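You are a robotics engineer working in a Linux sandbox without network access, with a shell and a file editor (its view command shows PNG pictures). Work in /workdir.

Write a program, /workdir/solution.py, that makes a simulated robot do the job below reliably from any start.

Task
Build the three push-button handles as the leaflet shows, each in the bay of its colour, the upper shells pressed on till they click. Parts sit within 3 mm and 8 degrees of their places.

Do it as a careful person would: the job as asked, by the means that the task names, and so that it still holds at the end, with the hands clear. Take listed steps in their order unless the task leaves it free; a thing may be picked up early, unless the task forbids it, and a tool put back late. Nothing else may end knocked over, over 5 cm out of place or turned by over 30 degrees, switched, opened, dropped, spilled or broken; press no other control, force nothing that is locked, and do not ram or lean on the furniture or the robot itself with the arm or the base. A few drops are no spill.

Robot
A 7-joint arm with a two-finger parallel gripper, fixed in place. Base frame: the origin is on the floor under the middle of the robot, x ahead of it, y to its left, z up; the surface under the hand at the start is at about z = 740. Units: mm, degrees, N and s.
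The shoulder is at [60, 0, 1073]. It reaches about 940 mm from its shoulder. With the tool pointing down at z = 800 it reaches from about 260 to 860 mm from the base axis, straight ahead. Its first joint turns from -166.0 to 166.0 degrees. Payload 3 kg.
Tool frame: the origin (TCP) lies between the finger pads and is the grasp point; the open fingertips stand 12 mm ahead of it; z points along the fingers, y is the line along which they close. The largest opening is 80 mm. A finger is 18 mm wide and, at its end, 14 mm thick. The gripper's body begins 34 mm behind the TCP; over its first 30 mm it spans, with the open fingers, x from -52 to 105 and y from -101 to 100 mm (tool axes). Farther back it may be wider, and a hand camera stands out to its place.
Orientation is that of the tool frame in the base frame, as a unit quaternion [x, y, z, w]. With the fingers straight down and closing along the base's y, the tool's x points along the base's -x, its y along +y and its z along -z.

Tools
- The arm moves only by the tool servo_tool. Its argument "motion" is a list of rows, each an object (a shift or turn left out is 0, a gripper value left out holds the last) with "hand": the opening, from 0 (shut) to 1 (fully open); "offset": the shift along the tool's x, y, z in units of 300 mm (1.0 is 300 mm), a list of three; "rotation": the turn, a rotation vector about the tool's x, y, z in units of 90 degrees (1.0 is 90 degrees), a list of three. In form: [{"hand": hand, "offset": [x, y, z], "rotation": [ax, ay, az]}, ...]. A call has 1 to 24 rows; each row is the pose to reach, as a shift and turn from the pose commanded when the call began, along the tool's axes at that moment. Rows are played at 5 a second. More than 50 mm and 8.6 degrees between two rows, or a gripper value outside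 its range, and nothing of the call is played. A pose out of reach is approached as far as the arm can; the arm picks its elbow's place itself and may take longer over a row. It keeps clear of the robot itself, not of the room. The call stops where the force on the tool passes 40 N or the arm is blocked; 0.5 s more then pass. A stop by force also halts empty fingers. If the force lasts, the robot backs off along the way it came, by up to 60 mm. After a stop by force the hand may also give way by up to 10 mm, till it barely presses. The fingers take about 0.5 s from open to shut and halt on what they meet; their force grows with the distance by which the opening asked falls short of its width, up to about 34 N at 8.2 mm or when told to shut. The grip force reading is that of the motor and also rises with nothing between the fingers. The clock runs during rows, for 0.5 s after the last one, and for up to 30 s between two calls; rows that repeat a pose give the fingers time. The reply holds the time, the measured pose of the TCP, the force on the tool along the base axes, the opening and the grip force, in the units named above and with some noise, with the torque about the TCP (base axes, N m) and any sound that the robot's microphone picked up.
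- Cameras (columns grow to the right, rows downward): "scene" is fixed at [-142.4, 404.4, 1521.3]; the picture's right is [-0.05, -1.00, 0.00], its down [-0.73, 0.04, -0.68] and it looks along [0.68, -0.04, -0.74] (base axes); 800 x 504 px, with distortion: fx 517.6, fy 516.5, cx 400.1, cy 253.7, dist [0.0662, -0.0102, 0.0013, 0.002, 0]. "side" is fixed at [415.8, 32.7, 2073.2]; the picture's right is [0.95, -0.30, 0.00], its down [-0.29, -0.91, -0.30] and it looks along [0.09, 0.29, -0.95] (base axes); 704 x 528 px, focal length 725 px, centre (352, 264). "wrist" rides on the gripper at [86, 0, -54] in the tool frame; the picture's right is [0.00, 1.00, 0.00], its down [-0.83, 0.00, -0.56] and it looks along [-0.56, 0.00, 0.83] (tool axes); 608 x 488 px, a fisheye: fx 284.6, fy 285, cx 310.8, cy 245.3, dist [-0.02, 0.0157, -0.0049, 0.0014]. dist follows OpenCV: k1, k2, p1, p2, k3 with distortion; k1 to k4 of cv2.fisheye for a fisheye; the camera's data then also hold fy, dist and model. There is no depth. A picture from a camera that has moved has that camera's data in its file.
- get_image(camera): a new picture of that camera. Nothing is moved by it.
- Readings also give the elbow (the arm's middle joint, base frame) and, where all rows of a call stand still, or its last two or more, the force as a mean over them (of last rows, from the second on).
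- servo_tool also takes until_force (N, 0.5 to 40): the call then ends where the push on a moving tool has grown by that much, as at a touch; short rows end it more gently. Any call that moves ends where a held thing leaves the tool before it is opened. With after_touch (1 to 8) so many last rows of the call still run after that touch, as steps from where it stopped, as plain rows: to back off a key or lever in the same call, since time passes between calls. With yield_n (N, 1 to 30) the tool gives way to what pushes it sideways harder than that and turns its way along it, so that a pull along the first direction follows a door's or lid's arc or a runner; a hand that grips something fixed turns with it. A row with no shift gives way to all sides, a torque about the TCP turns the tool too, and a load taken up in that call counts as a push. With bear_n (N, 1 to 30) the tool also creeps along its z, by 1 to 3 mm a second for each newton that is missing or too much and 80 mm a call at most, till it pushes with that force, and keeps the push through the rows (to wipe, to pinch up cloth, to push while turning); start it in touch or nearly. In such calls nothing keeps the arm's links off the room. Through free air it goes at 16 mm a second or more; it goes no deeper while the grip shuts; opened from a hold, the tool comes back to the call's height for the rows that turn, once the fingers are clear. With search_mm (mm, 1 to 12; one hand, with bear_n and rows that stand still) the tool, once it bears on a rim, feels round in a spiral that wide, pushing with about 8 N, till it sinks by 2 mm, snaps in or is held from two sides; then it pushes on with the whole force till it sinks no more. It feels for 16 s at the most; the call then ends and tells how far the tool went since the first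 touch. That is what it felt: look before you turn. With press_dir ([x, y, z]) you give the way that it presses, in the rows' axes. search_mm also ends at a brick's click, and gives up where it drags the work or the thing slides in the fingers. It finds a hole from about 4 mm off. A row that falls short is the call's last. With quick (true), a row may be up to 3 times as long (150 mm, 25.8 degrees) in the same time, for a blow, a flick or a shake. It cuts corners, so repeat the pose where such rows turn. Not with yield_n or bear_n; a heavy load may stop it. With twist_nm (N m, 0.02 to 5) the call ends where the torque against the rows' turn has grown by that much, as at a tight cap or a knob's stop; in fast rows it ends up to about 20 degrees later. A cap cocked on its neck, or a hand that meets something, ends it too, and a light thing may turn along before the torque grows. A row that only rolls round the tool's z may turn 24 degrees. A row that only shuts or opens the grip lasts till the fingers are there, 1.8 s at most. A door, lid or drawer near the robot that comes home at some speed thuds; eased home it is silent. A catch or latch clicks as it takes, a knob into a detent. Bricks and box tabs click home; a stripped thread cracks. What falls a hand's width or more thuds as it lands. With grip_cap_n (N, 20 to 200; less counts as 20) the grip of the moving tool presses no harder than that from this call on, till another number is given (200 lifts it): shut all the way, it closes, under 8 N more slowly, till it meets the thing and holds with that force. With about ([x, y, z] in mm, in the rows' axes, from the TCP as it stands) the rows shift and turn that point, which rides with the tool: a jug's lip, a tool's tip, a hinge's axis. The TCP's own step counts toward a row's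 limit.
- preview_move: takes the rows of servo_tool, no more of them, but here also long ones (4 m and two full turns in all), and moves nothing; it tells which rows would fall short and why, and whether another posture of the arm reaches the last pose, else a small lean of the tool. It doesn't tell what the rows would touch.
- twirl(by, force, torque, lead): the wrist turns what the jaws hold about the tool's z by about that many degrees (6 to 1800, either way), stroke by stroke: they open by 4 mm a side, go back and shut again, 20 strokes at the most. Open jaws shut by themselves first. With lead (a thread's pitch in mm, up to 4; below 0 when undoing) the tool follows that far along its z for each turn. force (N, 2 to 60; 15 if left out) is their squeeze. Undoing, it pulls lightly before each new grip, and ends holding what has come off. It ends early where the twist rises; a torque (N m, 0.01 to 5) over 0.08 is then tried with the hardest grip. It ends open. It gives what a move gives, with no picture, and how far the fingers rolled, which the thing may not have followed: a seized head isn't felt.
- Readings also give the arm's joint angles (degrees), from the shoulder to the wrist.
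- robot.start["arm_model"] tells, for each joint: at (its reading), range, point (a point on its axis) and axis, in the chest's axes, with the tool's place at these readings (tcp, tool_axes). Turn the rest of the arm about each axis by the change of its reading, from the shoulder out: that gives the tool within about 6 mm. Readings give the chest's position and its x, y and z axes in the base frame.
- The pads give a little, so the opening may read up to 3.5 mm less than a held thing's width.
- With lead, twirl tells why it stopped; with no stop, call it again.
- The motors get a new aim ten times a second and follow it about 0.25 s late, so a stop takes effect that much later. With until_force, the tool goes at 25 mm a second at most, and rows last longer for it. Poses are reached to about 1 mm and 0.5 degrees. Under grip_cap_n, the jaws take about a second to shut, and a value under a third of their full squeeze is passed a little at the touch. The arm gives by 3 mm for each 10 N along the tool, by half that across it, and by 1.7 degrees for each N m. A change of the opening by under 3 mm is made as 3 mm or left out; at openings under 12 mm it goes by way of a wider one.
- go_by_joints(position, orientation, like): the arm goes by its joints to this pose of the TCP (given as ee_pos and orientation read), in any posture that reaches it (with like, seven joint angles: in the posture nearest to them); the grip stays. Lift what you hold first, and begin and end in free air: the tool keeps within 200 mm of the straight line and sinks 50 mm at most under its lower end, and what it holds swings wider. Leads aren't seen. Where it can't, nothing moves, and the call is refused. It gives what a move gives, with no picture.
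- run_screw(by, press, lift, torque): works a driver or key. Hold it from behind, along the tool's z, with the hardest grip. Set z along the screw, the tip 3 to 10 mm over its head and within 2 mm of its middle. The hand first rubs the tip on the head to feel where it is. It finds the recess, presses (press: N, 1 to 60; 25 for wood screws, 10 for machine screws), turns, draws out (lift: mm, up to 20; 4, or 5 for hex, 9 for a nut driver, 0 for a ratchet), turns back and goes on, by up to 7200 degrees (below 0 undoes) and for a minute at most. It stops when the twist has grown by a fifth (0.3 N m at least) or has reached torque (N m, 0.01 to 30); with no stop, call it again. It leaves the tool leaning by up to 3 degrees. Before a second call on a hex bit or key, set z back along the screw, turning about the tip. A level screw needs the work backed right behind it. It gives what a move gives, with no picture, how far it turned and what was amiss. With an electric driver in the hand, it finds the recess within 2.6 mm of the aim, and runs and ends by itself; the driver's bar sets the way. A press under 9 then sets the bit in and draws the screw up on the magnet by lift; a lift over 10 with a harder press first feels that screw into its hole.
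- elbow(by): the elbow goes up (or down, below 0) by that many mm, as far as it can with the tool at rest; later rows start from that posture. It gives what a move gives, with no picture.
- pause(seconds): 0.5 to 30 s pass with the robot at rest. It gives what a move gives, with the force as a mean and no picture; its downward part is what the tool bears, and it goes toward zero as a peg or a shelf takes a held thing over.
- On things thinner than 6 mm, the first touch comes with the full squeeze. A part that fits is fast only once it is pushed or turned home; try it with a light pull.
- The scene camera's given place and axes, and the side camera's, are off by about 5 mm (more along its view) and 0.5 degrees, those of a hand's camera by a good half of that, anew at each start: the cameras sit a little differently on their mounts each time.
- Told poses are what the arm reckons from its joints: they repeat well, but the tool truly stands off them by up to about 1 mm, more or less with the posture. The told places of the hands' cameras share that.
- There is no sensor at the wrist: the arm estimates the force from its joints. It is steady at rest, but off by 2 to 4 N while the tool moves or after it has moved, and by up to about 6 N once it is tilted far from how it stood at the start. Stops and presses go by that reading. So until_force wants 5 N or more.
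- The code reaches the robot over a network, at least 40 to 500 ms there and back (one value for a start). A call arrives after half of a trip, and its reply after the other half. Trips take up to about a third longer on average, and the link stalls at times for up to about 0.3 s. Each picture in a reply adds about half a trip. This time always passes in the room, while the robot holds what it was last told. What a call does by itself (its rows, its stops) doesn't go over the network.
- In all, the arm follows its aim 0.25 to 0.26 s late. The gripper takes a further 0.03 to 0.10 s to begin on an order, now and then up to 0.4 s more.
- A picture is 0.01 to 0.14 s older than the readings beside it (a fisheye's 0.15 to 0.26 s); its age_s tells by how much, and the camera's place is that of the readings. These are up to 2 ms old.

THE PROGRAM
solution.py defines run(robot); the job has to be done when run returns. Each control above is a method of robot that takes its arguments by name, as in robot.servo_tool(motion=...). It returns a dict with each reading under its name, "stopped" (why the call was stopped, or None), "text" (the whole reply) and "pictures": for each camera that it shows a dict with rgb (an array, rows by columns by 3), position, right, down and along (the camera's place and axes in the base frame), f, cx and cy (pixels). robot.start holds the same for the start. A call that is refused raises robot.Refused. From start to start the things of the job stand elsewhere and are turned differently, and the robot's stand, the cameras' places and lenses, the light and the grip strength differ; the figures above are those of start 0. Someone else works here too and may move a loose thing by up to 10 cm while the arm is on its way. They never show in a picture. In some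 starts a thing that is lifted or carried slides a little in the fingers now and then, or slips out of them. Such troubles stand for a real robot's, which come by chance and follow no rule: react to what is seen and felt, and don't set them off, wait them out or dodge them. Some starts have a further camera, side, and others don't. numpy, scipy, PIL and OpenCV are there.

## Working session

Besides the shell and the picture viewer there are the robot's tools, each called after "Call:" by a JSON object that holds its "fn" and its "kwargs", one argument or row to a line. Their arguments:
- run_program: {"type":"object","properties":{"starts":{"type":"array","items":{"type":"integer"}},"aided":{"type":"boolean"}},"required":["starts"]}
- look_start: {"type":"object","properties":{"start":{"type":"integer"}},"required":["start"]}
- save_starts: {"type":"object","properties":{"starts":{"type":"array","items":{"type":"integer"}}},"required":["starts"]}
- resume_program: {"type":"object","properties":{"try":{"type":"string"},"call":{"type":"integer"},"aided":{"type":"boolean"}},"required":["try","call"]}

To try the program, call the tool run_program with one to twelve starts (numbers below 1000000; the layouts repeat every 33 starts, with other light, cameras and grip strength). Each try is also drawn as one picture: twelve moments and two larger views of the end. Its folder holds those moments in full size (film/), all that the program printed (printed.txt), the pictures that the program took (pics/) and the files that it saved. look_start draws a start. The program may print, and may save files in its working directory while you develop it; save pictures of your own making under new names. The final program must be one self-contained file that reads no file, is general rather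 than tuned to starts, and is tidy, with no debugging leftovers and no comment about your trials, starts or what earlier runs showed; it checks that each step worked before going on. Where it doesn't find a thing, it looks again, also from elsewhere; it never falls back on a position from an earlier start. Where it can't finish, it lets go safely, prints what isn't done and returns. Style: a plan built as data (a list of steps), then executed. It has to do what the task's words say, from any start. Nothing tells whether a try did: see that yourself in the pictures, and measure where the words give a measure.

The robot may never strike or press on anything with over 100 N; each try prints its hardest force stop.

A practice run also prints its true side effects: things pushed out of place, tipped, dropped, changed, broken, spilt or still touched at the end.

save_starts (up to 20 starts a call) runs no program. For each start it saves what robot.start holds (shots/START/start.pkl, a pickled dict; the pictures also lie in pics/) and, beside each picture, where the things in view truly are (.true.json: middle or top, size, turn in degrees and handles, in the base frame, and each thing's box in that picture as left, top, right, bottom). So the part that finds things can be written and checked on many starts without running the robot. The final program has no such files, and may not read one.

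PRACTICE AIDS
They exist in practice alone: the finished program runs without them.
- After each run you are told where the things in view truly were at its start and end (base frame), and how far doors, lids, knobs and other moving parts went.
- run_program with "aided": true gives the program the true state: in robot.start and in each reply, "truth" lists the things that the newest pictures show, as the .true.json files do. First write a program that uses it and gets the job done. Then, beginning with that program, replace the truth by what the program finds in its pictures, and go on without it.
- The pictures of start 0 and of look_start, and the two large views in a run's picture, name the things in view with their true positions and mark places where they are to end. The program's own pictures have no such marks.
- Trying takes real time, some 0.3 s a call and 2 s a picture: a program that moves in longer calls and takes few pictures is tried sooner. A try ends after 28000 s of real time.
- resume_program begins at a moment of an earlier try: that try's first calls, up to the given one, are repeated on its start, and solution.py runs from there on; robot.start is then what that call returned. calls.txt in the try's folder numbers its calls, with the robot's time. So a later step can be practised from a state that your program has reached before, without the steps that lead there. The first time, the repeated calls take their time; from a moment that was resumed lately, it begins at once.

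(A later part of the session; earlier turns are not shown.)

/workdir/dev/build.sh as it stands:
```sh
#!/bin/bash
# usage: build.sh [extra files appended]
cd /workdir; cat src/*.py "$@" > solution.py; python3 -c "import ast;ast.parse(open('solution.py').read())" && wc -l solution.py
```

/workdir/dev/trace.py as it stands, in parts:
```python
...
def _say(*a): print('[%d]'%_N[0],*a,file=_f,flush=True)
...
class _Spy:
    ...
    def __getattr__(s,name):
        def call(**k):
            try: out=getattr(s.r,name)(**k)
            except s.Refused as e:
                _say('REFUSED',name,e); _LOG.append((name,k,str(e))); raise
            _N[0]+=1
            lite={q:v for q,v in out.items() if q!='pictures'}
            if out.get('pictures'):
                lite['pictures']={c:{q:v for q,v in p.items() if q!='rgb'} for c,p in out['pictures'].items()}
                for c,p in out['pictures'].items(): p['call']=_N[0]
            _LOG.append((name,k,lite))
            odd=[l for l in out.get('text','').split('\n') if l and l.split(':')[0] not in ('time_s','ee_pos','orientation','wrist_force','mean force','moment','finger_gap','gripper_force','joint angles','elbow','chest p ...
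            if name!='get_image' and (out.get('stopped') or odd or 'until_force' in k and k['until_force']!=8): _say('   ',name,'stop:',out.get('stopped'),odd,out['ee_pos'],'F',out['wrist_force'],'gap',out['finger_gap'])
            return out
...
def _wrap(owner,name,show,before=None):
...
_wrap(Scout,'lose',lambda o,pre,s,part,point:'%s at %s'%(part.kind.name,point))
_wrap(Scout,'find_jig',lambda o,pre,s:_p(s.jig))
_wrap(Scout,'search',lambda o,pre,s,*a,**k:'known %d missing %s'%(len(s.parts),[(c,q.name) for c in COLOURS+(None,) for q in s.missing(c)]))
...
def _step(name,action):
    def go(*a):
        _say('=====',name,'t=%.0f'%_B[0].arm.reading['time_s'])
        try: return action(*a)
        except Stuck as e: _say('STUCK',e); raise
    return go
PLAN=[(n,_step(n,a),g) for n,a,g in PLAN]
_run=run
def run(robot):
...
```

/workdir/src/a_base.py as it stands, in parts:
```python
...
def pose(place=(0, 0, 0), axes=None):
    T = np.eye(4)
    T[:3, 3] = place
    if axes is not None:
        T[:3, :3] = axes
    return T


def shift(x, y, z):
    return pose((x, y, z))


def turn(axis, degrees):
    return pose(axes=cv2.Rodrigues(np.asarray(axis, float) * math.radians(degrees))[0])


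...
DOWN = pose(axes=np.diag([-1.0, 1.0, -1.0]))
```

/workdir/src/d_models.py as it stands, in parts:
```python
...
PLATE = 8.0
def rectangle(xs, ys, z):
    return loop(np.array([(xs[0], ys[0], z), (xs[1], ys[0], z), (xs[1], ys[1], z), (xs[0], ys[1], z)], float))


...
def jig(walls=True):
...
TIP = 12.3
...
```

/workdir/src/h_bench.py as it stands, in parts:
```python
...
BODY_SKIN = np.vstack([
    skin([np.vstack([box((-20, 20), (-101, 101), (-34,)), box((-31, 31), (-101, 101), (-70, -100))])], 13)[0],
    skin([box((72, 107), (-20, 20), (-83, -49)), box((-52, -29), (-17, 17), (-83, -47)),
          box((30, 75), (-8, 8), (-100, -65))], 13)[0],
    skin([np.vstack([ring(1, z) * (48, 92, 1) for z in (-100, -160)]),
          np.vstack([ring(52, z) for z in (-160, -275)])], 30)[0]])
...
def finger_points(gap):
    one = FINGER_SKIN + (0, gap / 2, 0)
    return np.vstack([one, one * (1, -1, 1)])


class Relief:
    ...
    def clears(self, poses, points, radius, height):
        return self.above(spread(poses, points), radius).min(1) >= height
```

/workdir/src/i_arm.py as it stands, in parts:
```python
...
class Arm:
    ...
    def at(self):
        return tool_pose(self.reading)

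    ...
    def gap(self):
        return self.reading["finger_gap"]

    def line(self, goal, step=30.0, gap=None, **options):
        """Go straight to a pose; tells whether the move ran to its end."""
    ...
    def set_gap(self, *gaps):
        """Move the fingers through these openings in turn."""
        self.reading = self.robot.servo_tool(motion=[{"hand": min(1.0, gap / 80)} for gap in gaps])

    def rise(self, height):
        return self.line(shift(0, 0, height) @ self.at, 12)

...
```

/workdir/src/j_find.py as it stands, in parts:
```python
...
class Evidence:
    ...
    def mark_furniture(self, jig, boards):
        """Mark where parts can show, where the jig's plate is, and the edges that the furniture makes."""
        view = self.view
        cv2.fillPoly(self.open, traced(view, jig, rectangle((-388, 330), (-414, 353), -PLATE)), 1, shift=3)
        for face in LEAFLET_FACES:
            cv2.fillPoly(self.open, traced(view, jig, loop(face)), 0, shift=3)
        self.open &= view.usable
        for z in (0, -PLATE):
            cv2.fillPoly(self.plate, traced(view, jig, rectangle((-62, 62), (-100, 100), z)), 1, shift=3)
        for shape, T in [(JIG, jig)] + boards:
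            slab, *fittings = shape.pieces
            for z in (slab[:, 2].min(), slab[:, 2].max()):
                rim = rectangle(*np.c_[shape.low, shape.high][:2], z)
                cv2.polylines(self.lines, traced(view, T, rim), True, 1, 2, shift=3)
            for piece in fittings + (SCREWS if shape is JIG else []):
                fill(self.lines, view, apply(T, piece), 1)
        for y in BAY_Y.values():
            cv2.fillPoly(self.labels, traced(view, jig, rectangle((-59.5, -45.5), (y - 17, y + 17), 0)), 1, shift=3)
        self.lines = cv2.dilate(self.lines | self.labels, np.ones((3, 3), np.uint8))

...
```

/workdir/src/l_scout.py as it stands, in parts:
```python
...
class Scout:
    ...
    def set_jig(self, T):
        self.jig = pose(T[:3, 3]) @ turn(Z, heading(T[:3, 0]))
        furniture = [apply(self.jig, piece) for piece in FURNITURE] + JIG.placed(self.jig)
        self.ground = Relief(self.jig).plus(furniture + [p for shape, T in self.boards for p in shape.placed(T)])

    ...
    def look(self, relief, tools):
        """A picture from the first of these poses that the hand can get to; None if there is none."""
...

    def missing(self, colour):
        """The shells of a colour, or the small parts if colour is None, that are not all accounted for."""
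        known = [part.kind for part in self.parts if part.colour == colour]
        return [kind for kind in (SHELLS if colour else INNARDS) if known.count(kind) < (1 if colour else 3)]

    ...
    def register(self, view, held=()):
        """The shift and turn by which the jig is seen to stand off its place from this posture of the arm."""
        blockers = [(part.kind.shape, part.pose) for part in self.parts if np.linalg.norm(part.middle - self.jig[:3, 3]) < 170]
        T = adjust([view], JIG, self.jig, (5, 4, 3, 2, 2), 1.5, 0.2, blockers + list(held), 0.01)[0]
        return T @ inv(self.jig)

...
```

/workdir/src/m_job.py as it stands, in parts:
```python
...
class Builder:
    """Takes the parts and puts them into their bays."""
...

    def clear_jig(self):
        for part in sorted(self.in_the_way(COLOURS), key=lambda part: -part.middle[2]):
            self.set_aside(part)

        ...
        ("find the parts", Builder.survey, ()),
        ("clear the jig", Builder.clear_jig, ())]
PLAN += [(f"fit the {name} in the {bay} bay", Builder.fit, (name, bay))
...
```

```bash
cd /workdir && grep -v "no place to look\|=====" runs/010_start0/trace.txt | cut -c1-230 | head -120
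```

```text
[21] find_jig [504.93 469.68 747.23] yaw 45.9 tilt 0.0 (6.1s)
[66] identify CLEAR red lower mid [454.3 348.8 745.6] r 3821 e 0.71/0.43 p 0.88 b 0  yaw -94.2 tilt 0.0 views [45, 42, 30, 33] (1.6s)
[66] identify CLEAR red upper mid [385.2 631.1 755.5] r 3087 e 0.76/0.72 p 0.99 b 0  yaw -46.2 tilt 0.0 views [57, 54, 48, 51] (0.7s)
[66] identify CLEAR yellow lower mid [349.4 384.2 746.3] r 3000 e 0.67/0.49 p 0.88 b 0  yaw -132.2 tilt 0.0 views [30, 27, 33, 24] (1.7s)
[66] identify CLEAR yellow upper mid [214.5 476.5 747.9] r 1942 e 0.81/0.66 p 0.94 b 0  yaw -40.4 tilt 0.0 views [24, 27, 30] (0.5s)
[66] identify CLEAR teal lower mid [263.7 642.3 754.4] r 2132 e 0.64/0.51 p 0.79 b 0  yaw -151.3 tilt 0.0 views [51, 48, 24] (1.5s)
[66] identify CLEAR teal upper mid [518.2 652.6 751.8] r 1478 e 0.76/0.66 p 0.81 b 0  yaw -136.5 tilt 20.3 views [57, 60, 54, 48] (0.6s)
[66] identify CLEAR None catch mid [632.8 505.  748.6] r 839 e 0.70/0.60 p 0.88 b 44  yaw 143.1 tilt 0.0 views [60, 63, 57, 45] (1.6s)
[66] identify CLEAR None catch mid [781.2 219.3 748.9] r 764 e 0.72/0.50 p 0.91 b 38  yaw -161.5 tilt 0.0 views [66, 39, 42, 36] (1.6s)
[66] identify CLEAR None catch mid [547.9 577.5 748.8] r 650 e 0.65/0.62 p 0.71 b 110  yaw -175.8 tilt 0.0 views [60, 57, 63, 45] (1.6s)
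[66] identify CLEAR None button mid [695.1 490.1 747.9] r 169 e 0.49/0.39 p 0.44 b 0  yaw -135.8 tilt 0.0 views [63, 60, 66, 42] (1.5s)
[66] identify POOR None socket mid [803.2 368.8 745.5] r 195 e 0.32/0.24 p 0.40 b 0  yaw -60.1 tilt 21.7 views [66, 63, 39, 60] (1.5s)
[66] identify CLEAR None socket mid [630.6 174.8 745.4] r 607 e 0.53/0.56 p 0.53 b 0  yaw 96.6 tilt 5.9 views [39, 36, 42, 33] (1.6s)
[66] identify CLEAR None button mid [497.  477.8 756.3] r 239 e 0.64/0.39 p 0.36 b 0  yaw -120.1 tilt 5.5 views [60, 45, 48, 42] (1.5s)
[66] identify POOR None button mid [569.5 248.6 750.4] r 174 e 0.40/0.25 p 0.48 b 0  yaw -178.4 tilt 180.0 views [42, 39, 33, 36] (1.6s)
[66] identify POOR None socket mid [472.8 582.4 751.8] r 314 e 0.33/0.31 p 0.48 b 0  yaw -6.1 tilt 13.3 views [57, 60, 48, 54] (1.5s)
[66] identify fair None socket mid [473.3 582.1 751. ] r 468 e 0.45/0.41 p 0.58 b 0  yaw -5.3 tilt 16.7 views [57, 60, 48, 45] (1.7s)
[66] identify POOR None socket mid [625.5   3.1 751.3] r 49 e 0.41/0.41 p 0.66 b 0  yaw -130.3 tilt 24.4 views [36] (0.3s)
[66] identify POOR None socket mid [604.9 -18.7 750.9] r 53 e 0.50/0.50 p 0.59 b 0  yaw 40.3 tilt 22.3 views [36] (0.4s)
[66] identify POOR None socket mid [674.   49.6 746. ] r 54 e 0.37/0.37 p 0.56 b 0  yaw 47.7 tilt 36.4 views [36, 33] (0.7s)
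[66] identify POOR None socket mid [947.6 360.3 757.8] r -14 e 0.27/0.26 p -0.03 b 0  yaw -82.8 tilt 52.5 views [63, 39] (0.7s)
[66] identify POOR None socket mid [979.4 373.3 753.4] r 21 e 0.30/0.13 p 0.29 b 0  yaw -93.3 tilt 33.9 views [63, 39] (0.7s)
[66] identify POOR None button mid [297.8 642.4 756.6] r -40 e 0.15/0.05 p -0.66 b 0  yaw -80.9 tilt 96.8 views [51, 48, 24, 45] (1.4s)
[66] identify POOR None button mid [376.  391.9 747.2] r -29 e 0.25/0.02 p -0.61 b 0  yaw 132.8 tilt 47.0 views [45, 48, 30, 27] (1.5s)
[66] identify POOR None button mid [775.7 323.  743.4] r -250 e 0.22/0.07 p -0.79 b 0  yaw -39.2 tilt 107.0 views [66, 63, 39, 42] (2.3s)
[111] identify CLEAR red lower mid [454.3 348.7 745.8] r 3844 e 0.71/0.43 p 0.89 b 0  yaw -94.2 tilt 0.0 views [90, 87, 75, 78] (1.6s)
[111] identify CLEAR red upper mid [385.2 631.2 755.5] r 3072 e 0.75/0.73 p 1.00 b 0  yaw -46.2 tilt 0.0 views [102, 99, 93, 96] (0.7s)
[111] identify CLEAR yellow lower mid [349.5 384.2 746.3] r 3028 e 0.67/0.49 p 0.88 b 0  yaw -132.2 tilt 0.0 views [75, 72, 78, 69] (1.6s)
[111] identify CLEAR yellow upper mid [214.5 476.6 747.8] r 1978 e 0.83/0.68 p 0.94 b 0  yaw -40.4 tilt 0.0 views [69, 72, 75] (0.5s)
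[111] identify CLEAR teal lower mid [263.9 641.8 752.6] r 1521 e 0.49/0.41 p 0.73 b 0  yaw -150.9 tilt 8.0 views [96, 93, 69] (1.5s)
[111] identify CLEAR teal upper mid [518.4 652.8 751.8] r 1475 e 0.77/0.64 p 0.80 b 0  yaw -136.4 tilt 20.2 views [102, 105, 99, 93] (0.6s)
[111] identify CLEAR None catch mid [632.9 505.1 748.5] r 833 e 0.69/0.61 p 0.89 b 55  yaw 143.0 tilt 0.0 views [105, 108, 102, 90] (1.5s)
[111] identify CLEAR None catch mid [781.1 219.  748.9] r 771 e 0.73/0.51 p 0.92 b 37  yaw -161.4 tilt 0.0 views [111, 84, 87, 81] (1.5s)
[111] identify CLEAR None catch mid [548.  577.5 748.9] r 661 e 0.67/0.62 p 0.70 b 93  yaw -175.9 tilt 0.0 views [105, 102, 108, 90] (1.4s)
[111] identify POOR None socket mid [803.9 368.9 745.5] r 205 e 0.33/0.26 p 0.40 b 0  yaw -58.8 tilt 20.4 views [111, 108, 84, 105] (1.2s)
[111] identify fair None button mid [695.  490.3 748.1] r 150 e 0.46/0.40 p 0.42 b 0  yaw -136.2 tilt 0.0 views [108, 105, 111, 87] (1.4s)
[111] identify CLEAR None socket mid [630.3 174.8 745.3] r 655 e 0.58/0.57 p 0.52 b 0  yaw 96.1 tilt 5.9 views [84, 81, 87, 78] (1.5s)
[111] identify CLEAR None button mid [497.2 478.  756.3] r 228 e 0.62/0.36 p 0.36 b 0  yaw -119.5 tilt 6.0 views [105, 90, 93, 87] (1.5s)
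[111] identify POOR None button mid [569.3 248.6 750.6] r 188 e 0.41/0.26 p 0.50 b 0  yaw -178.8 tilt 180.0 views [87, 84, 78, 81] (1.5s)
[111] identify CLEAR None socket mid [472.8 581.1 752.4] r 541 e 0.57/0.41 p 0.51 b 0  yaw -5.1 tilt 18.2 views [102, 105, 93, 99] (1.4s)
[111] identify POOR None socket mid [627.7   4.5 750.3] r 56 e 0.47/0.47 p 0.63 b 0  yaw -130.8 tilt 24.7 views [81] (0.4s)
[111] identify POOR None socket mid [963.  359.7 754.1] r 19 e 0.39/0.24 p 0.19 b 0  yaw 153.3 tilt 28.7 views [108, 84] (0.7s)
[111] identify POOR None socket mid [986.7 394.3 758.7] r 21 e 0.47/0.47 p 0.74 b 0  yaw -33.1 tilt 39.7 views [108] (0.4s)
[111] identify POOR None socket mid [680.1  57.4 746.7] r 52 e 0.35/0.36 p 0.53 b 0  yaw 42.1 tilt 33.9 views [81, 78] (0.7s)
[111] identify POOR None button mid [374.6 389.7 746.4] r -34 e 0.23/0.00 p -0.59 b 0  yaw 142.5 tilt 47.0 views [90, 93, 75, 72] (1.5s)
[111] identify POOR None button mid [489.6 576.3 755.3] r -108 e 0.10/0.04 p -0.86 b 0  yaw 123.4 tilt 47.0 views [105, 102, 90, 93] (1.9s)
[111] identify POOR None socket mid [768.5 325.7 764.8] r -254 e 0.21/0.18 p -0.29 b 0  yaw -39.4 tilt 90.0 views [111, 108, 84, 87] (2.4s)
[111] identify fair None socket mid [736.5 111.8 745.1] r 82 e 0.44/0.32 p 0.52 b 0  yaw 41.4 tilt 40.0 views [84, 81, 78] (1.1s)
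[111] identify POOR None socket mid [368.9 747.9 754.8] r -216 e 0.24/0.05 p -0.32 b 0  yaw -141.7 tilt 47.7 views [99, 102, 96, 105] (1.9s)
[156] identify CLEAR red lower mid [454.3 348.7 745.8] r 3846 e 0.71/0.42 p 0.89 b 0  yaw -94.2 tilt 0.0 views [135, 132, 120, 123] (1.6s)
[156] identify CLEAR red upper mid [385.2 631.2 755.7] r 3026 e 0.74/0.69 p 0.99 b 0  yaw -46.2 tilt 0.0 views [147, 144, 138, 141] (0.7s)
[156] identify CLEAR yellow lower mid [349.3 384.3 746.4] r 3013 e 0.67/0.50 p 0.88 b 0  yaw -132.2 tilt 0.0 views [120, 117, 123, 114] (1.4s)
[156] identify CLEAR yellow upper mid [214.5 476.6 747.9] r 1989 e 0.83/0.67 p 0.95 b 0  yaw -40.4 tilt 0.0 views [114, 117, 120] (0.4s)
[156] identify CLEAR teal lower mid [263.1 641.1 754.8] r 2118 e 0.65/0.37 p 0.77 b 0  yaw -151.3 tilt 0.0 views [141, 138, 114] (1.3s)
[156] identify CLEAR teal upper mid [518.3 652.8 751.8] r 1478 e 0.77/0.66 p 0.81 b 0  yaw -136.4 tilt 20.3 views [147, 150, 144, 138] (0.5s)
[156] identify CLEAR None catch mid [631.8 503.7 749.3] r 726 e 0.64/0.60 p 0.77 b 38  yaw 143.1 tilt 0.0 views [150, 153, 147, 135] (1.3s)
[156] identify CLEAR None catch mid [781.3 219.2 748.9] r 764 e 0.73/0.54 p 0.92 b 31  yaw -161.3 tilt 0.0 views [156, 129, 132, 126] (1.4s)
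[156] identify CLEAR None catch mid [547.9 577.3 748.8] r 654 e 0.67/0.62 p 0.70 b 95  yaw -175.4 tilt 0.0 views [150, 147, 153, 135] (1.4s)
[156] identify POOR None socket mid [805.  369.2 748.6] r 194 e 0.31/0.18 p 0.42 b 0  yaw -59.1 tilt 27.0 views [156, 153, 129, 150] (1.2s)
[156] identify CLEAR None button mid [694.8 489.9 748.2] r 166 e 0.50/0.40 p 0.43 b 0  yaw -135.7 tilt 0.0 views [153, 150, 156, 132] (1.2s)
[156] identify CLEAR None socket mid [630.4 174.7 745.4] r 616 e 0.56/0.50 p 0.52 b 0  yaw 96.2 tilt 5.9 views [129, 126, 132, 123] (1.4s)
[156] identify CLEAR None button mid [497.6 477.5 755.7] r 158 e 0.50/0.16 p 0.34 b 0  yaw 148.8 tilt 10.8 views [150, 135, 138, 132] (1.5s)
[156] identify fair None button mid [568.6 248.9 748.4] r 197 e 0.45/0.36 p 0.51 b 0  yaw -145.3 tilt 0.0 views [132, 129, 123, 126] (1.5s)
[156] identify POOR None socket mid [472.8 582.5 752.3] r 305 e 0.33/0.35 p 0.49 b 0  yaw -6.6 tilt 13.4 views [147, 150, 138, 144] (1.5s)
[156] identify fair None socket mid [473.4 582.3 751. ] r 450 e 0.42/0.40 p 0.59 b 0  yaw -5.5 tilt 16.6 views [147, 150, 138, 135] (1.9s)
[156] identify POOR None socket mid [605.2 -18.7 750.8] r 53 e 0.49/0.49 p 0.58 b 0  yaw 43.5 tilt 19.9 views [126] (0.4s)
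[156] identify POOR None socket mid [593.1 -31.4 750.5] r 63 e 0.50/0.50 p 0.64 b 0  yaw -131.2 tilt 21.2 views [126] (0.3s)
[156] identify POOR None socket mid [634.1  10.2 749.8] r 48 e 0.44/0.44 p 0.62 b 0  yaw 43.9 tilt 23.2 views [126] (0.4s)
[156] identify POOR None socket mid [676.5  51.1 745.4] r 59 e 0.38/0.39 p 0.60 b 0  yaw 49.5 tilt 38.1 views [126, 123] (0.7s)
[156] identify POOR None socket mid [958.4 352.7 753.7] r 24 e 0.31/0.16 p 0.29 b 0  yaw -96.7 tilt 34.7 views [153, 129] (0.7s)
[156] identify POOR None button mid [376.  390.1 748.2] r -41 e 0.22/0.05 p -0.62 b 0  yaw -62.7 tilt 92.8 views [135, 138, 120, 117] (1.6s)
[156] identify POOR None socket mid [986.7 382.2 753.4] r 23 e 0.34/0.17 p 0.26 b 0  yaw -93.9 tilt 33.4 views [153, 129] (0.7s)
[156] identify POOR None button mid [299.6 645.3 757.4] r -16 e 0.25/0.13 p -0.67 b 0  yaw -40.2 tilt 107.0 views [141, 138, 114, 135] (1.4s)
[201] identify CLEAR red lower mid [454.2 349.6 745.8] r 4008 e 0.74/0.43 p 0.90 b 0  yaw -94.3 tilt 0.0 views [180, 177, 165, 168] (1.5s)
[201] identify CLEAR red upper mid [385.3 631.1 755.6] r 3058 e 0.75/0.71 p 0.99 b 0  yaw -46.1 tilt 0.0 views [192, 189, 183, 186] (0.7s)
[201] identify CLEAR yellow lower mid [349.3 384.1 746.4] r 2997 e 0.67/0.49 p 0.88 b 0  yaw -132.2 tilt 0.0 views [165, 162, 168, 159] (1.9s)
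[201] identify CLEAR yellow upper mid [214.5 476.5 747.9] r 1963 e 0.82/0.67 p 0.94 b 0  yaw -40.4 tilt 0.0 views [159, 162, 165] (0.5s)
[201] identify CLEAR teal lower mid [262.7 641.7 754.7] r 2272 e 0.70/0.54 p 0.78 b 0  yaw -151.3 tilt 0.0 views [186, 183, 159] (1.7s)
[201] identify CLEAR teal upper mid [518.5 652.8 751.9] r 1460 e 0.77/0.64 p 0.80 b 0  yaw -136.4 tilt 20.5 views [192, 195, 189, 183] (0.6s)
[201] identify CLEAR None catch mid [632.9 505.  748.7] r 833 e 0.70/0.62 p 0.89 b 49  yaw 143.1 tilt 0.0 views [195, 198, 192, 180] (1.6s)
[201] identify CLEAR None catch mid [781.2 219.2 749. ] r 770 e 0.73/0.52 p 0.92 b 36  yaw -161.5 tilt 0.0 views [201, 174, 177, 171] (1.8s)
[201] identify CLEAR None catch mid [548.  577.5 749.1] r 619 e 0.62/0.62 p 0.71 b 76  yaw -175.5 tilt 0.0 views [195, 192, 198, 180] (1.6s)
[201] identify POOR None socket mid [804.6 368.9 745.1] r 194 e 0.32/0.27 p 0.39 b 0  yaw -59.3 tilt 21.1 views [201, 198, 174, 195] (1.3s)
[201] identify CLEAR None button mid [694.8 489.8 748.2] r 174 e 0.51/0.39 p 0.41 b 0  yaw -132.0 tilt 0.0 views [198, 195, 201, 177] (1.3s)
[201] identify CLEAR None socket mid [630.2 175.6 745.5] r 536 e 0.52/0.57 p 0.46 b 0  yaw 96.3 tilt 5.9 views [174, 171, 177, 168] (1.4s)
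[201] identify CLEAR None button mid [497.1 477.8 756.5] r 224 e 0.62/0.40 p 0.36 b 0  yaw -163.1 tilt 5.2 views [195, 180, 183, 177] (1.7s)
[201] identify CLEAR None button mid [568.7 248.8 748.5] r 192 e 0.49/0.39 p 0.52 b 0  yaw -18.3 tilt 8.8 views [177, 174, 168, 171] (1.6s)
[201] identify CLEAR None socket mid [472.6 581.1 752.2] r 501 e 0.56/0.25 p 0.51 b 0  yaw -4.6 tilt 17.2 views [192, 195, 183, 189] (1.6s)
[201] identify POOR None socket mid [591.4 -33.2 750.3] r 60 e 0.48/0.48 p 0.70 b 0  yaw -130.6 tilt 21.7 views [171] (0.4s)
[201] identify POOR None socket mid [627.7   4.1 750.2] r 57 e 0.52/0.52 p 0.64 b 0  yaw -129.0 tilt 24.1 views [171] (0.4s)
[201] identify POOR None socket mid [954.1 348.5 752.5] r 22 e 0.38/0.22 p 0.28 b 0  yaw 124.8 tilt 27.8 views [198, 174] (0.7s)
[201] identify POOR None socket mid [651.4  24.  745. ] r 63 e 0.41/0.38 p 0.61 b 0  yaw -139.9 tilt 38.6 views [171, 168] (0.7s)
[201] identify POOR None socket mid [674.5  50.6 746.6] r 51 e 0.33/0.37 p 0.60 b 0  yaw 47.6 tilt 33.2 views [171, 168] (0.8s)
[201] identify POOR None button mid [300.4 644.7 757.3] r -33 e 0.23/0.18 p -0.67 b 0  yaw -39.2 tilt 98.8 views [186, 183, 159, 180] (1.5s)
[201] identify POOR None socket mid [977.9 372.3 753.5] r 20 e 0.30/0.16 p 0.29 b 0  yaw -95.6 tilt 35.6 views [198, 174] (0.7s)
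[201] identify POOR None button mid [376.8 391.6 749.6] r -45 e 0.18/0.05 p -0.65 b 0  yaw -112.4 tilt 107.0 views [180, 183, 165, 162] (1.4s)
[201] identify POOR None socket mid [737.6 112.2 744.9] r 73 e 0.42/0.27 p 0.50 b 0  yaw 42.2 tilt 39.8 views [174, 168, 171] (1.0s)
[246] identify CLEAR red lower mid [454.4 348.7 745.6] r 3835 e 0.71/0.41 p 0.89 b 0  yaw -94.2 tilt 0.0 views [225, 222, 210, 213] (1.8s)
[246] identify CLEAR red upper mid [385.3 631.1 755.6] r 3077 e 0.77/0.72 p 0.99 b 0  yaw -46.2 tilt 0.0 views [237, 234, 228, 231] (0.6s)
[246] identify CLEAR yellow lower mid [349.3 383.9 746.4] r 3006 e 0.67/0.50 p 0.87 b 0  yaw -132.2 tilt 0.0 views [210, 207, 213, 204] (1.6s)
[246] identify CLEAR yellow upper mid [214.4 476.3 747.9] r 1984 e 0.82/0.64 p 0.95 b 0  yaw -40.4 tilt 0.0 views [204, 207, 210] (0.5s)
[246] identify CLEAR teal lower mid [264.1 641.6 752.7] r 1545 e 0.52/0.41 p 0.71 b 0  yaw -151.1 tilt 6.3 views [231, 228, 204] (1.6s)
[246] identify CLEAR teal upper mid [518.4 652.7 751.9] r 1476 e 0.77/0.63 p 0.81 b 0  yaw -136.5 tilt 20.3 views [237, 240, 234, 228] (0.8s)
[246] identify CLEAR None catch mid [632.9 505.  748.7] r 823 e 0.69/0.61 p 0.87 b 33  yaw 143.1 tilt 0.0 views [240, 243, 237, 225] (1.7s)
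[246] identify CLEAR None catch mid [781.3 219.2 748.8] r 767 e 0.73/0.53 p 0.92 b 32  yaw -161.4 tilt 0.0 views [246, 219, 222, 216] (1.7s)
[246] identify CLEAR None catch mid [548.  577.4 748.9] r 643 e 0.66/0.62 p 0.69 b 85  yaw -175.7 tilt 0.0 views [240, 237, 243, 225] (1.6s)
[246] identify POOR None socket mid [805.1 369.9 747.9] r 200 e 0.31/0.17 p 0.44 b 0  yaw -56.9 tilt 30.0 views [246, 243, 219, 240] (1.4s)
[246] identify CLEAR None button mid [694.9 489.9 748.2] r 189 e 0.54/0.42 p 0.42 b 0  yaw -135.5 tilt 0.0 views [243, 240, 246, 222] (1.4s)
[246] identify CLEAR None socket mid [630.3 175.6 745.4] r 563 e 0.53/0.57 p 0.48 b 0  yaw 96.1 tilt 5.9 views [219, 216, 222, 213] (1.5s)
[246] identify CLEAR None button mid [498.1 477.7 755.8] r 161 e 0.52/0.17 p 0.33 b 0  yaw 117.9 tilt 11.9 views [240, 225, 228, 222] (1.5s)
[246] identify fair None button mid [569.6 248.5 748.4] r 174 e 0.45/0.31 p 0.51 b 0  yaw -166.9 tilt 20.7 views [222, 219, 213, 216] (1.7s)
[246] identify CLEAR None socket mid [472.7 581.  752.2] r 532 e 0.56/0.32 p 0.51 b 0  yaw -5.0 tilt 18.3 views [237, 240, 228, 234] (1.6s)
[246] identify POOR None socket mid [638.3  14.9 750.3] r 58 e 0.49/0.49 p 0.66 b 0  yaw 45.3 tilt 22.6 views [216] (0.5s)
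[246] identify POOR None socket mid [952.4 345.9 752.2] r 24 e 0.41/0.24 p 0.23 b 0  yaw 137.1 tilt 28.1 views [243, 219] (0.8s)
[246] identify POOR None socket mid [591.2 -31.7 750.1] r 53 e 0.51/0.51 p 0.67 b 0  yaw -133.0 tilt 34.2 views [216] (0.4s)
[246] identify POOR None socket mid [991.7 387.1 753.5] r 24 e 0.46/0.46 p 0.58 b 0  yaw -91.3 tilt 39.1 views [243] (0.4s)
[246] identify POOR None button mid [376.  391.6 747.1] r -25 e 0.28/0.01 p -0.59 b 0  yaw 128.3 tilt 45.8 views [225, 228, 210, 207] (1.4s)
[246] identify POOR None socket mid [677.3  52.4 746. ] r 57 e 0.38/0.37 p 0.60 b 0  yaw 49.1 tilt 32.6 views [216, 213] (0.7s)
[246] identify POOR None button mid [492.  575.9 746.6] r -126 e 0.13/0.11 p -0.86 b 0  yaw -35.1 tilt 107.0 views [240, 237, 228, 225] (1.9s)
[246] identify POOR None button mid [486.6 623.8 756.3] r -46 e 0.17/0.06 p -0.55 b 0  yaw 48.1 tilt 73.0 views [237, 240, 234, 228] (1.8s)
```

```bash
cd /workdir && grep -v "no place to look\|=====" runs/010_start0/trace.txt | awk -F'[][]' '$2>246' | grep -v POOR | cut -c1-260 | head -60
```

```text
[248]     servo_tool stop: None ["joints allow a turn about the tool's z of: [140.0, -250.0]"] [456.1, 507.6, 807.4] F [-0.2, 1.2, 0.1] gap 0.0
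[249]     servo_tool stop: None ["joints allow a turn about the tool's z of: [140.0, -250.0]"] [455.1, 507.9, 794.2] F [-1.4, 0.0, 0.6] gap 0.0
[250]     servo_tool stop: None ["joints allow a turn about the tool's z of: [140.0, -250.0]"] [455.8, 507.8, 778.8] F [-0.4, -0.2, 0.2] gap 0.0
[251]     servo_tool stop: None ["joints allow a turn about the tool's z of: [140.0, -250.0]"] [455.1, 507.5, 819.1] F [-0.5, 0.4, -0.1] gap 0.0
[251] choose_grasp button direct False firm True w 14 open 24 lean 12 roll -10 yaw -138 tip [ 0.   0.  11.5] (1.1s)
[255]     servo_tool stop: None ["joints allow a turn about the tool's z of: [120.0, -250.0]"] [572.9, 520.0, 811.6] F [-1.9, 0.5, 1.1] gap 24.1
[258] identify CLEAR None button mid [498.  477.3 756.1] r 403 e 0.80/0.70 p 0.48 b 0  yaw -161.9 tilt 0.0 views [254, 258] (0.2s)
[258] choose_grasp button direct False firm True w 14 open 24 lean 0 roll 0 yaw -132 tip [ 0.   0.  11.5] (1.6s)
[259]     servo_tool stop: None ["joints allow a turn about the tool's z of: [150.0, -240.0]"] [498.1, 477.4, 795.8] F [-0.4, -1.0, -0.2] gap 24.1
[260]     servo_tool stop: None ["joints allow a turn about the tool's z of: [150.0, -240.0]"] [498.0, 477.9, 781.7] F [0.1, 0.0, 0.1] gap 24.1
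[261]     servo_tool stop: None ["joints allow a turn about the tool's z of: [150.0, -240.0]"] [498.0, 476.8, 769.2] F [0.5, -0.3, 1.0] gap 24.1
[262]     servo_tool stop: None ["joints allow a turn about the tool's z of: [150.0, -240.0]"] [497.6, 477.0, 770.0] F [0.7, -0.6, 1.1] gap 12.9
[263]     servo_tool stop: None ["joints allow a turn about the tool's z of: [150.0, -240.0]"] [497.7, 476.7, 806.3] F [0.6, 0.6, 0.0] gap 12.9
[263] take gap 12.9 (0.1s)
[265]     servo_tool stop: None ["joints allow a turn about the tool's z of: [190.0, -220.0]"] [494.4, 243.0, 770.2] F [-0.6, -1.0, 0.9] gap 12.9
[266]     servo_tool stop: None ["joints allow a turn about the tool's z of: [190.0, -220.0]"] [494.7, 243.5, 762.6] F [-0.7, 0.4, 0.0] gap 12.9
[267]     servo_tool stop: None ["joints allow a turn about the tool's z of: [190.0, -220.0]"] [494.5, 243.4, 762.5] F [-0.7, 0.5, 0.2] gap 30.8
[267] let_go button at [-169.18 -149.68   -8.58] yaw 14.0 tilt 0.5 F [-0.7, 0.5, 0.2] (0.0s)
[268]     servo_tool stop: None ["joints allow a turn about the tool's z of: [190.0, -220.0]"] [493.8, 242.9, 798.2] F [-0.2, -0.5, -1.9] gap 30.8
[268] choose_grasp upper direct True firm True w 34 open 44 lean 0 roll 0 yaw -40 tip [-0.    0.   -0.25] (0.4s)
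[272]     servo_tool stop: None ["joints allow a turn about the tool's z of: [220.0, -180.0]"] [140.1, 519.3, 803.8] F [1.0, 0.1, 0.3] gap 44.0
[275] identify CLEAR yellow upper mid [215.6 476.8 748.6] r 2793 e 0.88/0.87 p 0.97 b 0  yaw -40.4 tilt 0.0 views [271, 275] (0.3s)
[275] choose_grasp upper direct True firm True w 34 open 44 lean 0 roll -0 yaw -40 tip [-0.    0.   -1.25] (0.4s)
[276]     servo_tool stop: None ["joints allow a turn about the tool's z of: [230.0, -180.0]"] [215.7, 477.2, 779.7] F [-0.6, -0.3, 0.0] gap 44.0
[277]     servo_tool stop: None ["joints allow a turn about the tool's z of: [230.0, -180.0]"] [216.1, 476.7, 766.2] F [-0.2, 0.3, 0.4] gap 44.0
[278]     servo_tool stop: None ["joints allow a turn about the tool's z of: [230.0, -190.0]"] [215.2, 476.6, 753.6] F [0.1, 0.3, 1.4] gap 44.0
[279]     servo_tool stop: None ["joints allow a turn about the tool's z of: [230.0, -190.0]"] [215.2, 476.5, 753.5] F [0.3, 0.3, 1.4] gap 33.3
[280]     servo_tool stop: None ["joints allow a turn about the tool's z of: [230.0, -180.0]"] [214.1, 476.3, 789.1] F [0.6, 0.2, -0.3] gap 33.3
[280] take gap 33.3 (0.1s)
[281]     go_by_joints stop: the held thing left the tool; the commanded pose is now the measured one ['stopped: the held thing left the tool; the commanded pose is now the measured one'] [375.8, 495.9, 785.8] F [0.3, -1.8, 0.2] gap 0.0
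[281] let_go upper at [-71.06 110.9   27.69] yaw -37.3 tilt 0.5 F [0.3, -1.8, 0.2] (0.0s)
[282]     servo_tool stop: None ["joints allow a turn about the tool's z of: [280.0, -110.0]"] [372.1, 498.3, 816.6] F [-0.1, 0.1, -0.5] gap 0.0
[283]     servo_tool stop: None ["joints allow a turn about the tool's z of: [280.0, -110.0]"] [372.6, 498.3, 817.0] F [-0.6, 0.1, -0.6] gap 40.0
[295] identify CLEAR yellow upper mid [340.2 499.8 751.8] r 1734 e 0.86/0.77 p 0.96 b 0  yaw -36.8 tilt 21.5 views [289, 286] (0.4s)
[337] search known 13 missing [(None, 'socket'), (None, 'button')] (24.8s)
[337] lose upper at [375.8 495.9 750. ] (25.2s)
[337] STUCK the part slipped out of the fingers
[337] choose_grasp upper direct False firm False w 34 open 44 lean 9 roll 9 yaw 143 tip [18.   -1.1   0.87] (0.2s)
[341]     servo_tool stop: None ["joints allow a turn about the tool's z of: [70.0, -330.0]"] [415.1, 456.8, 807.7] F [-0.4, 0.8, 0.0] gap 44.0
[344] identify CLEAR yellow upper mid [340.1 499.8 751.4] r 2462 e 0.83/0.81 p 0.90 b 0  yaw -36.9 tilt 21.2 views [340, 344] (0.4s)
[344] choose_grasp upper direct False firm False w 34 open 44 lean 9 roll 9 yaw 143 tip [18.   -1.1   0.87] (0.2s)
[345]     servo_tool stop: None ["joints allow a turn about the tool's z of: [70.0, -350.0]"] [352.0, 485.2, 784.2] F [0.4, -0.2, 0.6] gap 44.0
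[346]     servo_tool stop: None ["joints allow a turn about the tool's z of: [70.0, -350.0]"] [351.5, 486.7, 770.7] F [0.1, -0.3, 0.5] gap 44.0
[347]     servo_tool stop: None ["joints allow a turn about the tool's z of: [70.0, -350.0]"] [354.2, 487.9, 759.1] F [-1.1, -0.6, 0.1] gap 44.0
[348]     servo_tool stop: None ["joints allow a turn about the tool's z of: [70.0, -350.0]"] [354.2, 487.4, 759.2] F [-0.7, 0.0, -0.4] gap 33.3
[349]     servo_tool stop: None ["joints allow a turn about the tool's z of: [70.0, -350.0]"] [354.0, 487.6, 794.9] F [-0.4, -1.0, -0.7] gap 33.3
[349] take gap 33.3 (0.1s)
[351]     servo_tool stop: None ["joints allow a turn about the tool's z of: [70.0, -350.0]"] [264.3, 431.8, 766.5] F [-0.1, 0.1, 1.2] gap 33.3
[352]     servo_tool stop: None ["joints allow a turn about the tool's z of: [70.0, -350.0]"] [263.4, 431.7, 757.5] F [-0.7, 0.7, 0.9] gap 33.3
[353]     servo_tool stop: None ["joints allow a turn about the tool's z of: [70.0, -350.0]"] [263.4, 431.7, 757.7] F [-0.5, 0.7, 1.1] gap 47.3
[353] let_go upper at [-198.7   165.63   -2.91] yaw -75.9 tilt 12.1 F [-0.5, 0.7, 1.1] (0.0s)
[354]     servo_tool stop: None ["joints allow a turn about the tool's z of: [70.0, -350.0]"] [263.1, 431.8, 793.5] F [-0.7, -1.3, 0.6] gap 47.3
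[354] choose_grasp upper direct True firm True w 34 open 44 lean 0 roll 0 yaw 150 tip [ 0.    0.   -0.25] (0.4s)
[358]     servo_tool stop: None ["joints allow a turn about the tool's z of: [80.0, -340.0]"] [320.9, 399.1, 804.6] F [-0.5, -1.5, 1.0] gap 44.5
[361] identify CLEAR yellow upper mid [246.3 443.  748. ] r 2239 e 0.83/0.79 p 0.80 b 0  yaw -32.2 tilt 0.0 views [357, 361] (0.3s)
[361] choose_grasp upper direct True firm True w 34 open 44 lean 0 roll -0 yaw 148 tip [ 0.    0.   -0.25] (0.3s)
[362]     servo_tool stop: None ["joints allow a turn about the tool's z of: [60.0, -350.0]"] [246.8, 443.1, 780.0] F [0.2, -0.6, 0.1] gap 44.5
[363]     servo_tool stop: None ["joints allow a turn about the tool's z of: [60.0, -350.0]"] [246.5, 443.5, 766.5] F [-0.2, 0.0, 1.0] gap 44.5
[364]     servo_tool stop: None ["joints allow a turn about the tool's z of: [60.0, -350.0]"] [246.1, 442.9, 753.1] F [-0.6, -0.3, 0.7] gap 44.5
[365]     servo_tool stop: None ["joints allow a turn about the tool's z of: [60.0, -350.0]"] [246.1, 442.9, 753.2] F [-0.9, -0.7, 0.6] gap 33.0
```

```bash
cd /workdir && python3 - <<'E'
def sub(p,a,b):
    s=open(p).read(); assert a in s,(p,a); open(p,'w').write(s.replace(a,b))
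sub('src/i_arm.py','return self.reading["finger_gap"]','return min(self.reading["finger_gap"], 80.0)')
sub('src/j_find.py','rectangle((-388, 330), (-414, 353), -PLATE)','rectangle((-384, 330), (-407, 353), -PLATE)')
sub('dev/trace.py',"'chest position','chest axes')]","'chest position','chest axes','stopped') and not l.startswith('joints allow')]")
sub('src/l_scout.py','''    def missing(self''','''    def feel_height(self):
        """Touch a bare place of the jig's plate, and correct the camera's height by what is felt."""
        arm, relief = self.arm, self.relief()
        spots = [self.jig @ shift(0, y, TIP) @ turn(Z, yaw) @ DOWN for y in (0, 31, -31, 62, -62) for yaw in (0, 180)]
        arm.set_gap(0, 0)
        for tool in spots:
            free = relief.clears(tool[None], finger_points(0), 2, -0.1)[0] and relief.clears(tool[None], BODY_SKIN, 4, 4)[0]
            view = self.look(relief, [shift(0, 0, 36) @ tool]) if free else None
            if view:
                tool = self.register(view) @ tool
                arm.line(shift(0, 0, 5) @ tool, 6, until_force=8)
                touched = not arm.line(shift(0, 0, -7) @ tool, 1.5, until_force=6)
                error = arm.at[2, 3] - tool[2, 3]
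                arm.rise(40)
                if touched and abs(error) < 4:
                    arm.mount = pose(error * view.pose[2, :3]) @ arm.mount
                    self.boards = [(shape, shift(0, 0, error) @ T) for shape, T in self.boards]
                    self.set_jig(shift(0, 0, error) @ self.jig)
                    for part in self.parts:
                        part.pose = shift(0, 0, error) @ part.pose
                    return

    def missing(self''')
sub('src/m_job.py','''    def clear_jig(self):''','''    def feel_height(self):
        self.scout.feel_height()

    def clear_jig(self):''')
sub('src/m_job.py','''        ("clear the jig"''','''        ("feel the height of the jig", Builder.feel_height, ()),
        ("clear the jig"''')
sub('dev/trace.py',"_wrap(Scout,'find_jig'","_wrap(Scout,'feel_height',lambda o,pre,s:'%.2f'%(s.jig[2,3]-pre),lambda s:s.jig[2,3])\n_wrap(Scout,'find_jig'")
sub('dev/trace.py',"        except Stuck as e: _say('STUCK',e); raise","""        except Stuck as e:
            _say('STUCK',e); _N.append(1)
            if len(_N)>12: raise RuntimeError('too many')
            raise""")
E
dev/build.sh dev/trace.py
```

```text
1949 solution.py
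```

Call:
{"fn": "run_program", "kwargs": {
  "starts": [0]
}}

```text
start 0: the program ran to its end; ended at 1110 s after 643 calls; force stops 1, the hardest at 40 N; side effects: none; picture: runs/011_start0/film.png
truly, at the start (base frame, mm): red lower shell middle [454.0, 350.0, 747.0], turned 175.0 degrees; metal shaft socket middle [473.0, 581.0, 754.0], turned -99.0 degrees; white catch middle [550.0, 578.0, 749.0], turned 93.0 degrees; black push button middle [569.0, 248.0, 750.0], turned -113.0 degrees; yellow lower shell middle [350.0, 384.0, 747.0], turned 137.0 degrees; metal shaft socket middle [630.0, 174.0, 748.0], turned 5.0 degrees; white catch middle [782.0, 217.0, 749.0], turned 107.0 degrees; black push button middle [697.0, 489.0, 750.0], turned 102.0 degrees; teal lower shell middle [264.0, 642.0, 756.0], turned 118.0 degrees; metal shaft socket middle [801.0, 366.0, 748.0], turned -150.0 degrees; white catch middle [634.0, 504.0, 749.0], turned 52.0 degrees; black push button middle [498.0, 478.0, 758.0], turned -4.0 degrees; red upper shell middle [385.0, 631.0, 758.0], turned -137.0 degrees; yellow upper shell middle [216.0, 477.0, 749.0], turned -131.0 degrees; teal upper shell middle [520.0, 652.0, 753.0], turned 133.0 degrees
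truly, at the end (base frame, mm): red lower shell middle [465.0, 516.0, 755.0], turned -45.0 degrees; metal shaft socket middle [491.0, 455.0, 763.0], turned -44.0 degrees; white catch middle [512.0, 477.0, 760.0], turned -44.0 degrees; black push button middle [471.0, 522.0, 772.0], turned 70.0 degrees; yellow lower shell middle [508.0, 473.0, 755.0], turned -45.0 degrees; metal shaft socket middle [447.0, 499.0, 763.0], turned -43.0 degrees; white catch middle [559.0, 435.0, 765.0], turned -45.0 degrees; black push button middle [514.0, 479.0, 772.0], turned 115.0 degrees; teal lower shell middle [552.0, 429.0, 755.0], turned -45.0 degrees; metal shaft socket middle [536.0, 411.0, 763.0], turned -46.0 degrees; white catch middle [469.0, 521.0, 760.0], turned -45.0 degrees; black push button middle [533.0, 408.0, 779.0], turned -87.0 degrees; red upper shell middle [462.0, 514.0, 769.0], turned -45.0 degrees; yellow upper shell middle [505.0, 470.0, 769.0], turned -45.0 degrees; teal upper shell middle [548.0, 423.0, 778.0], turned -43.0 degrees; button board middle [665.0, 325.0, 749.0], turned -45.0 degrees
fit the socket in the teal bay: the part slipped out of the fingers
```

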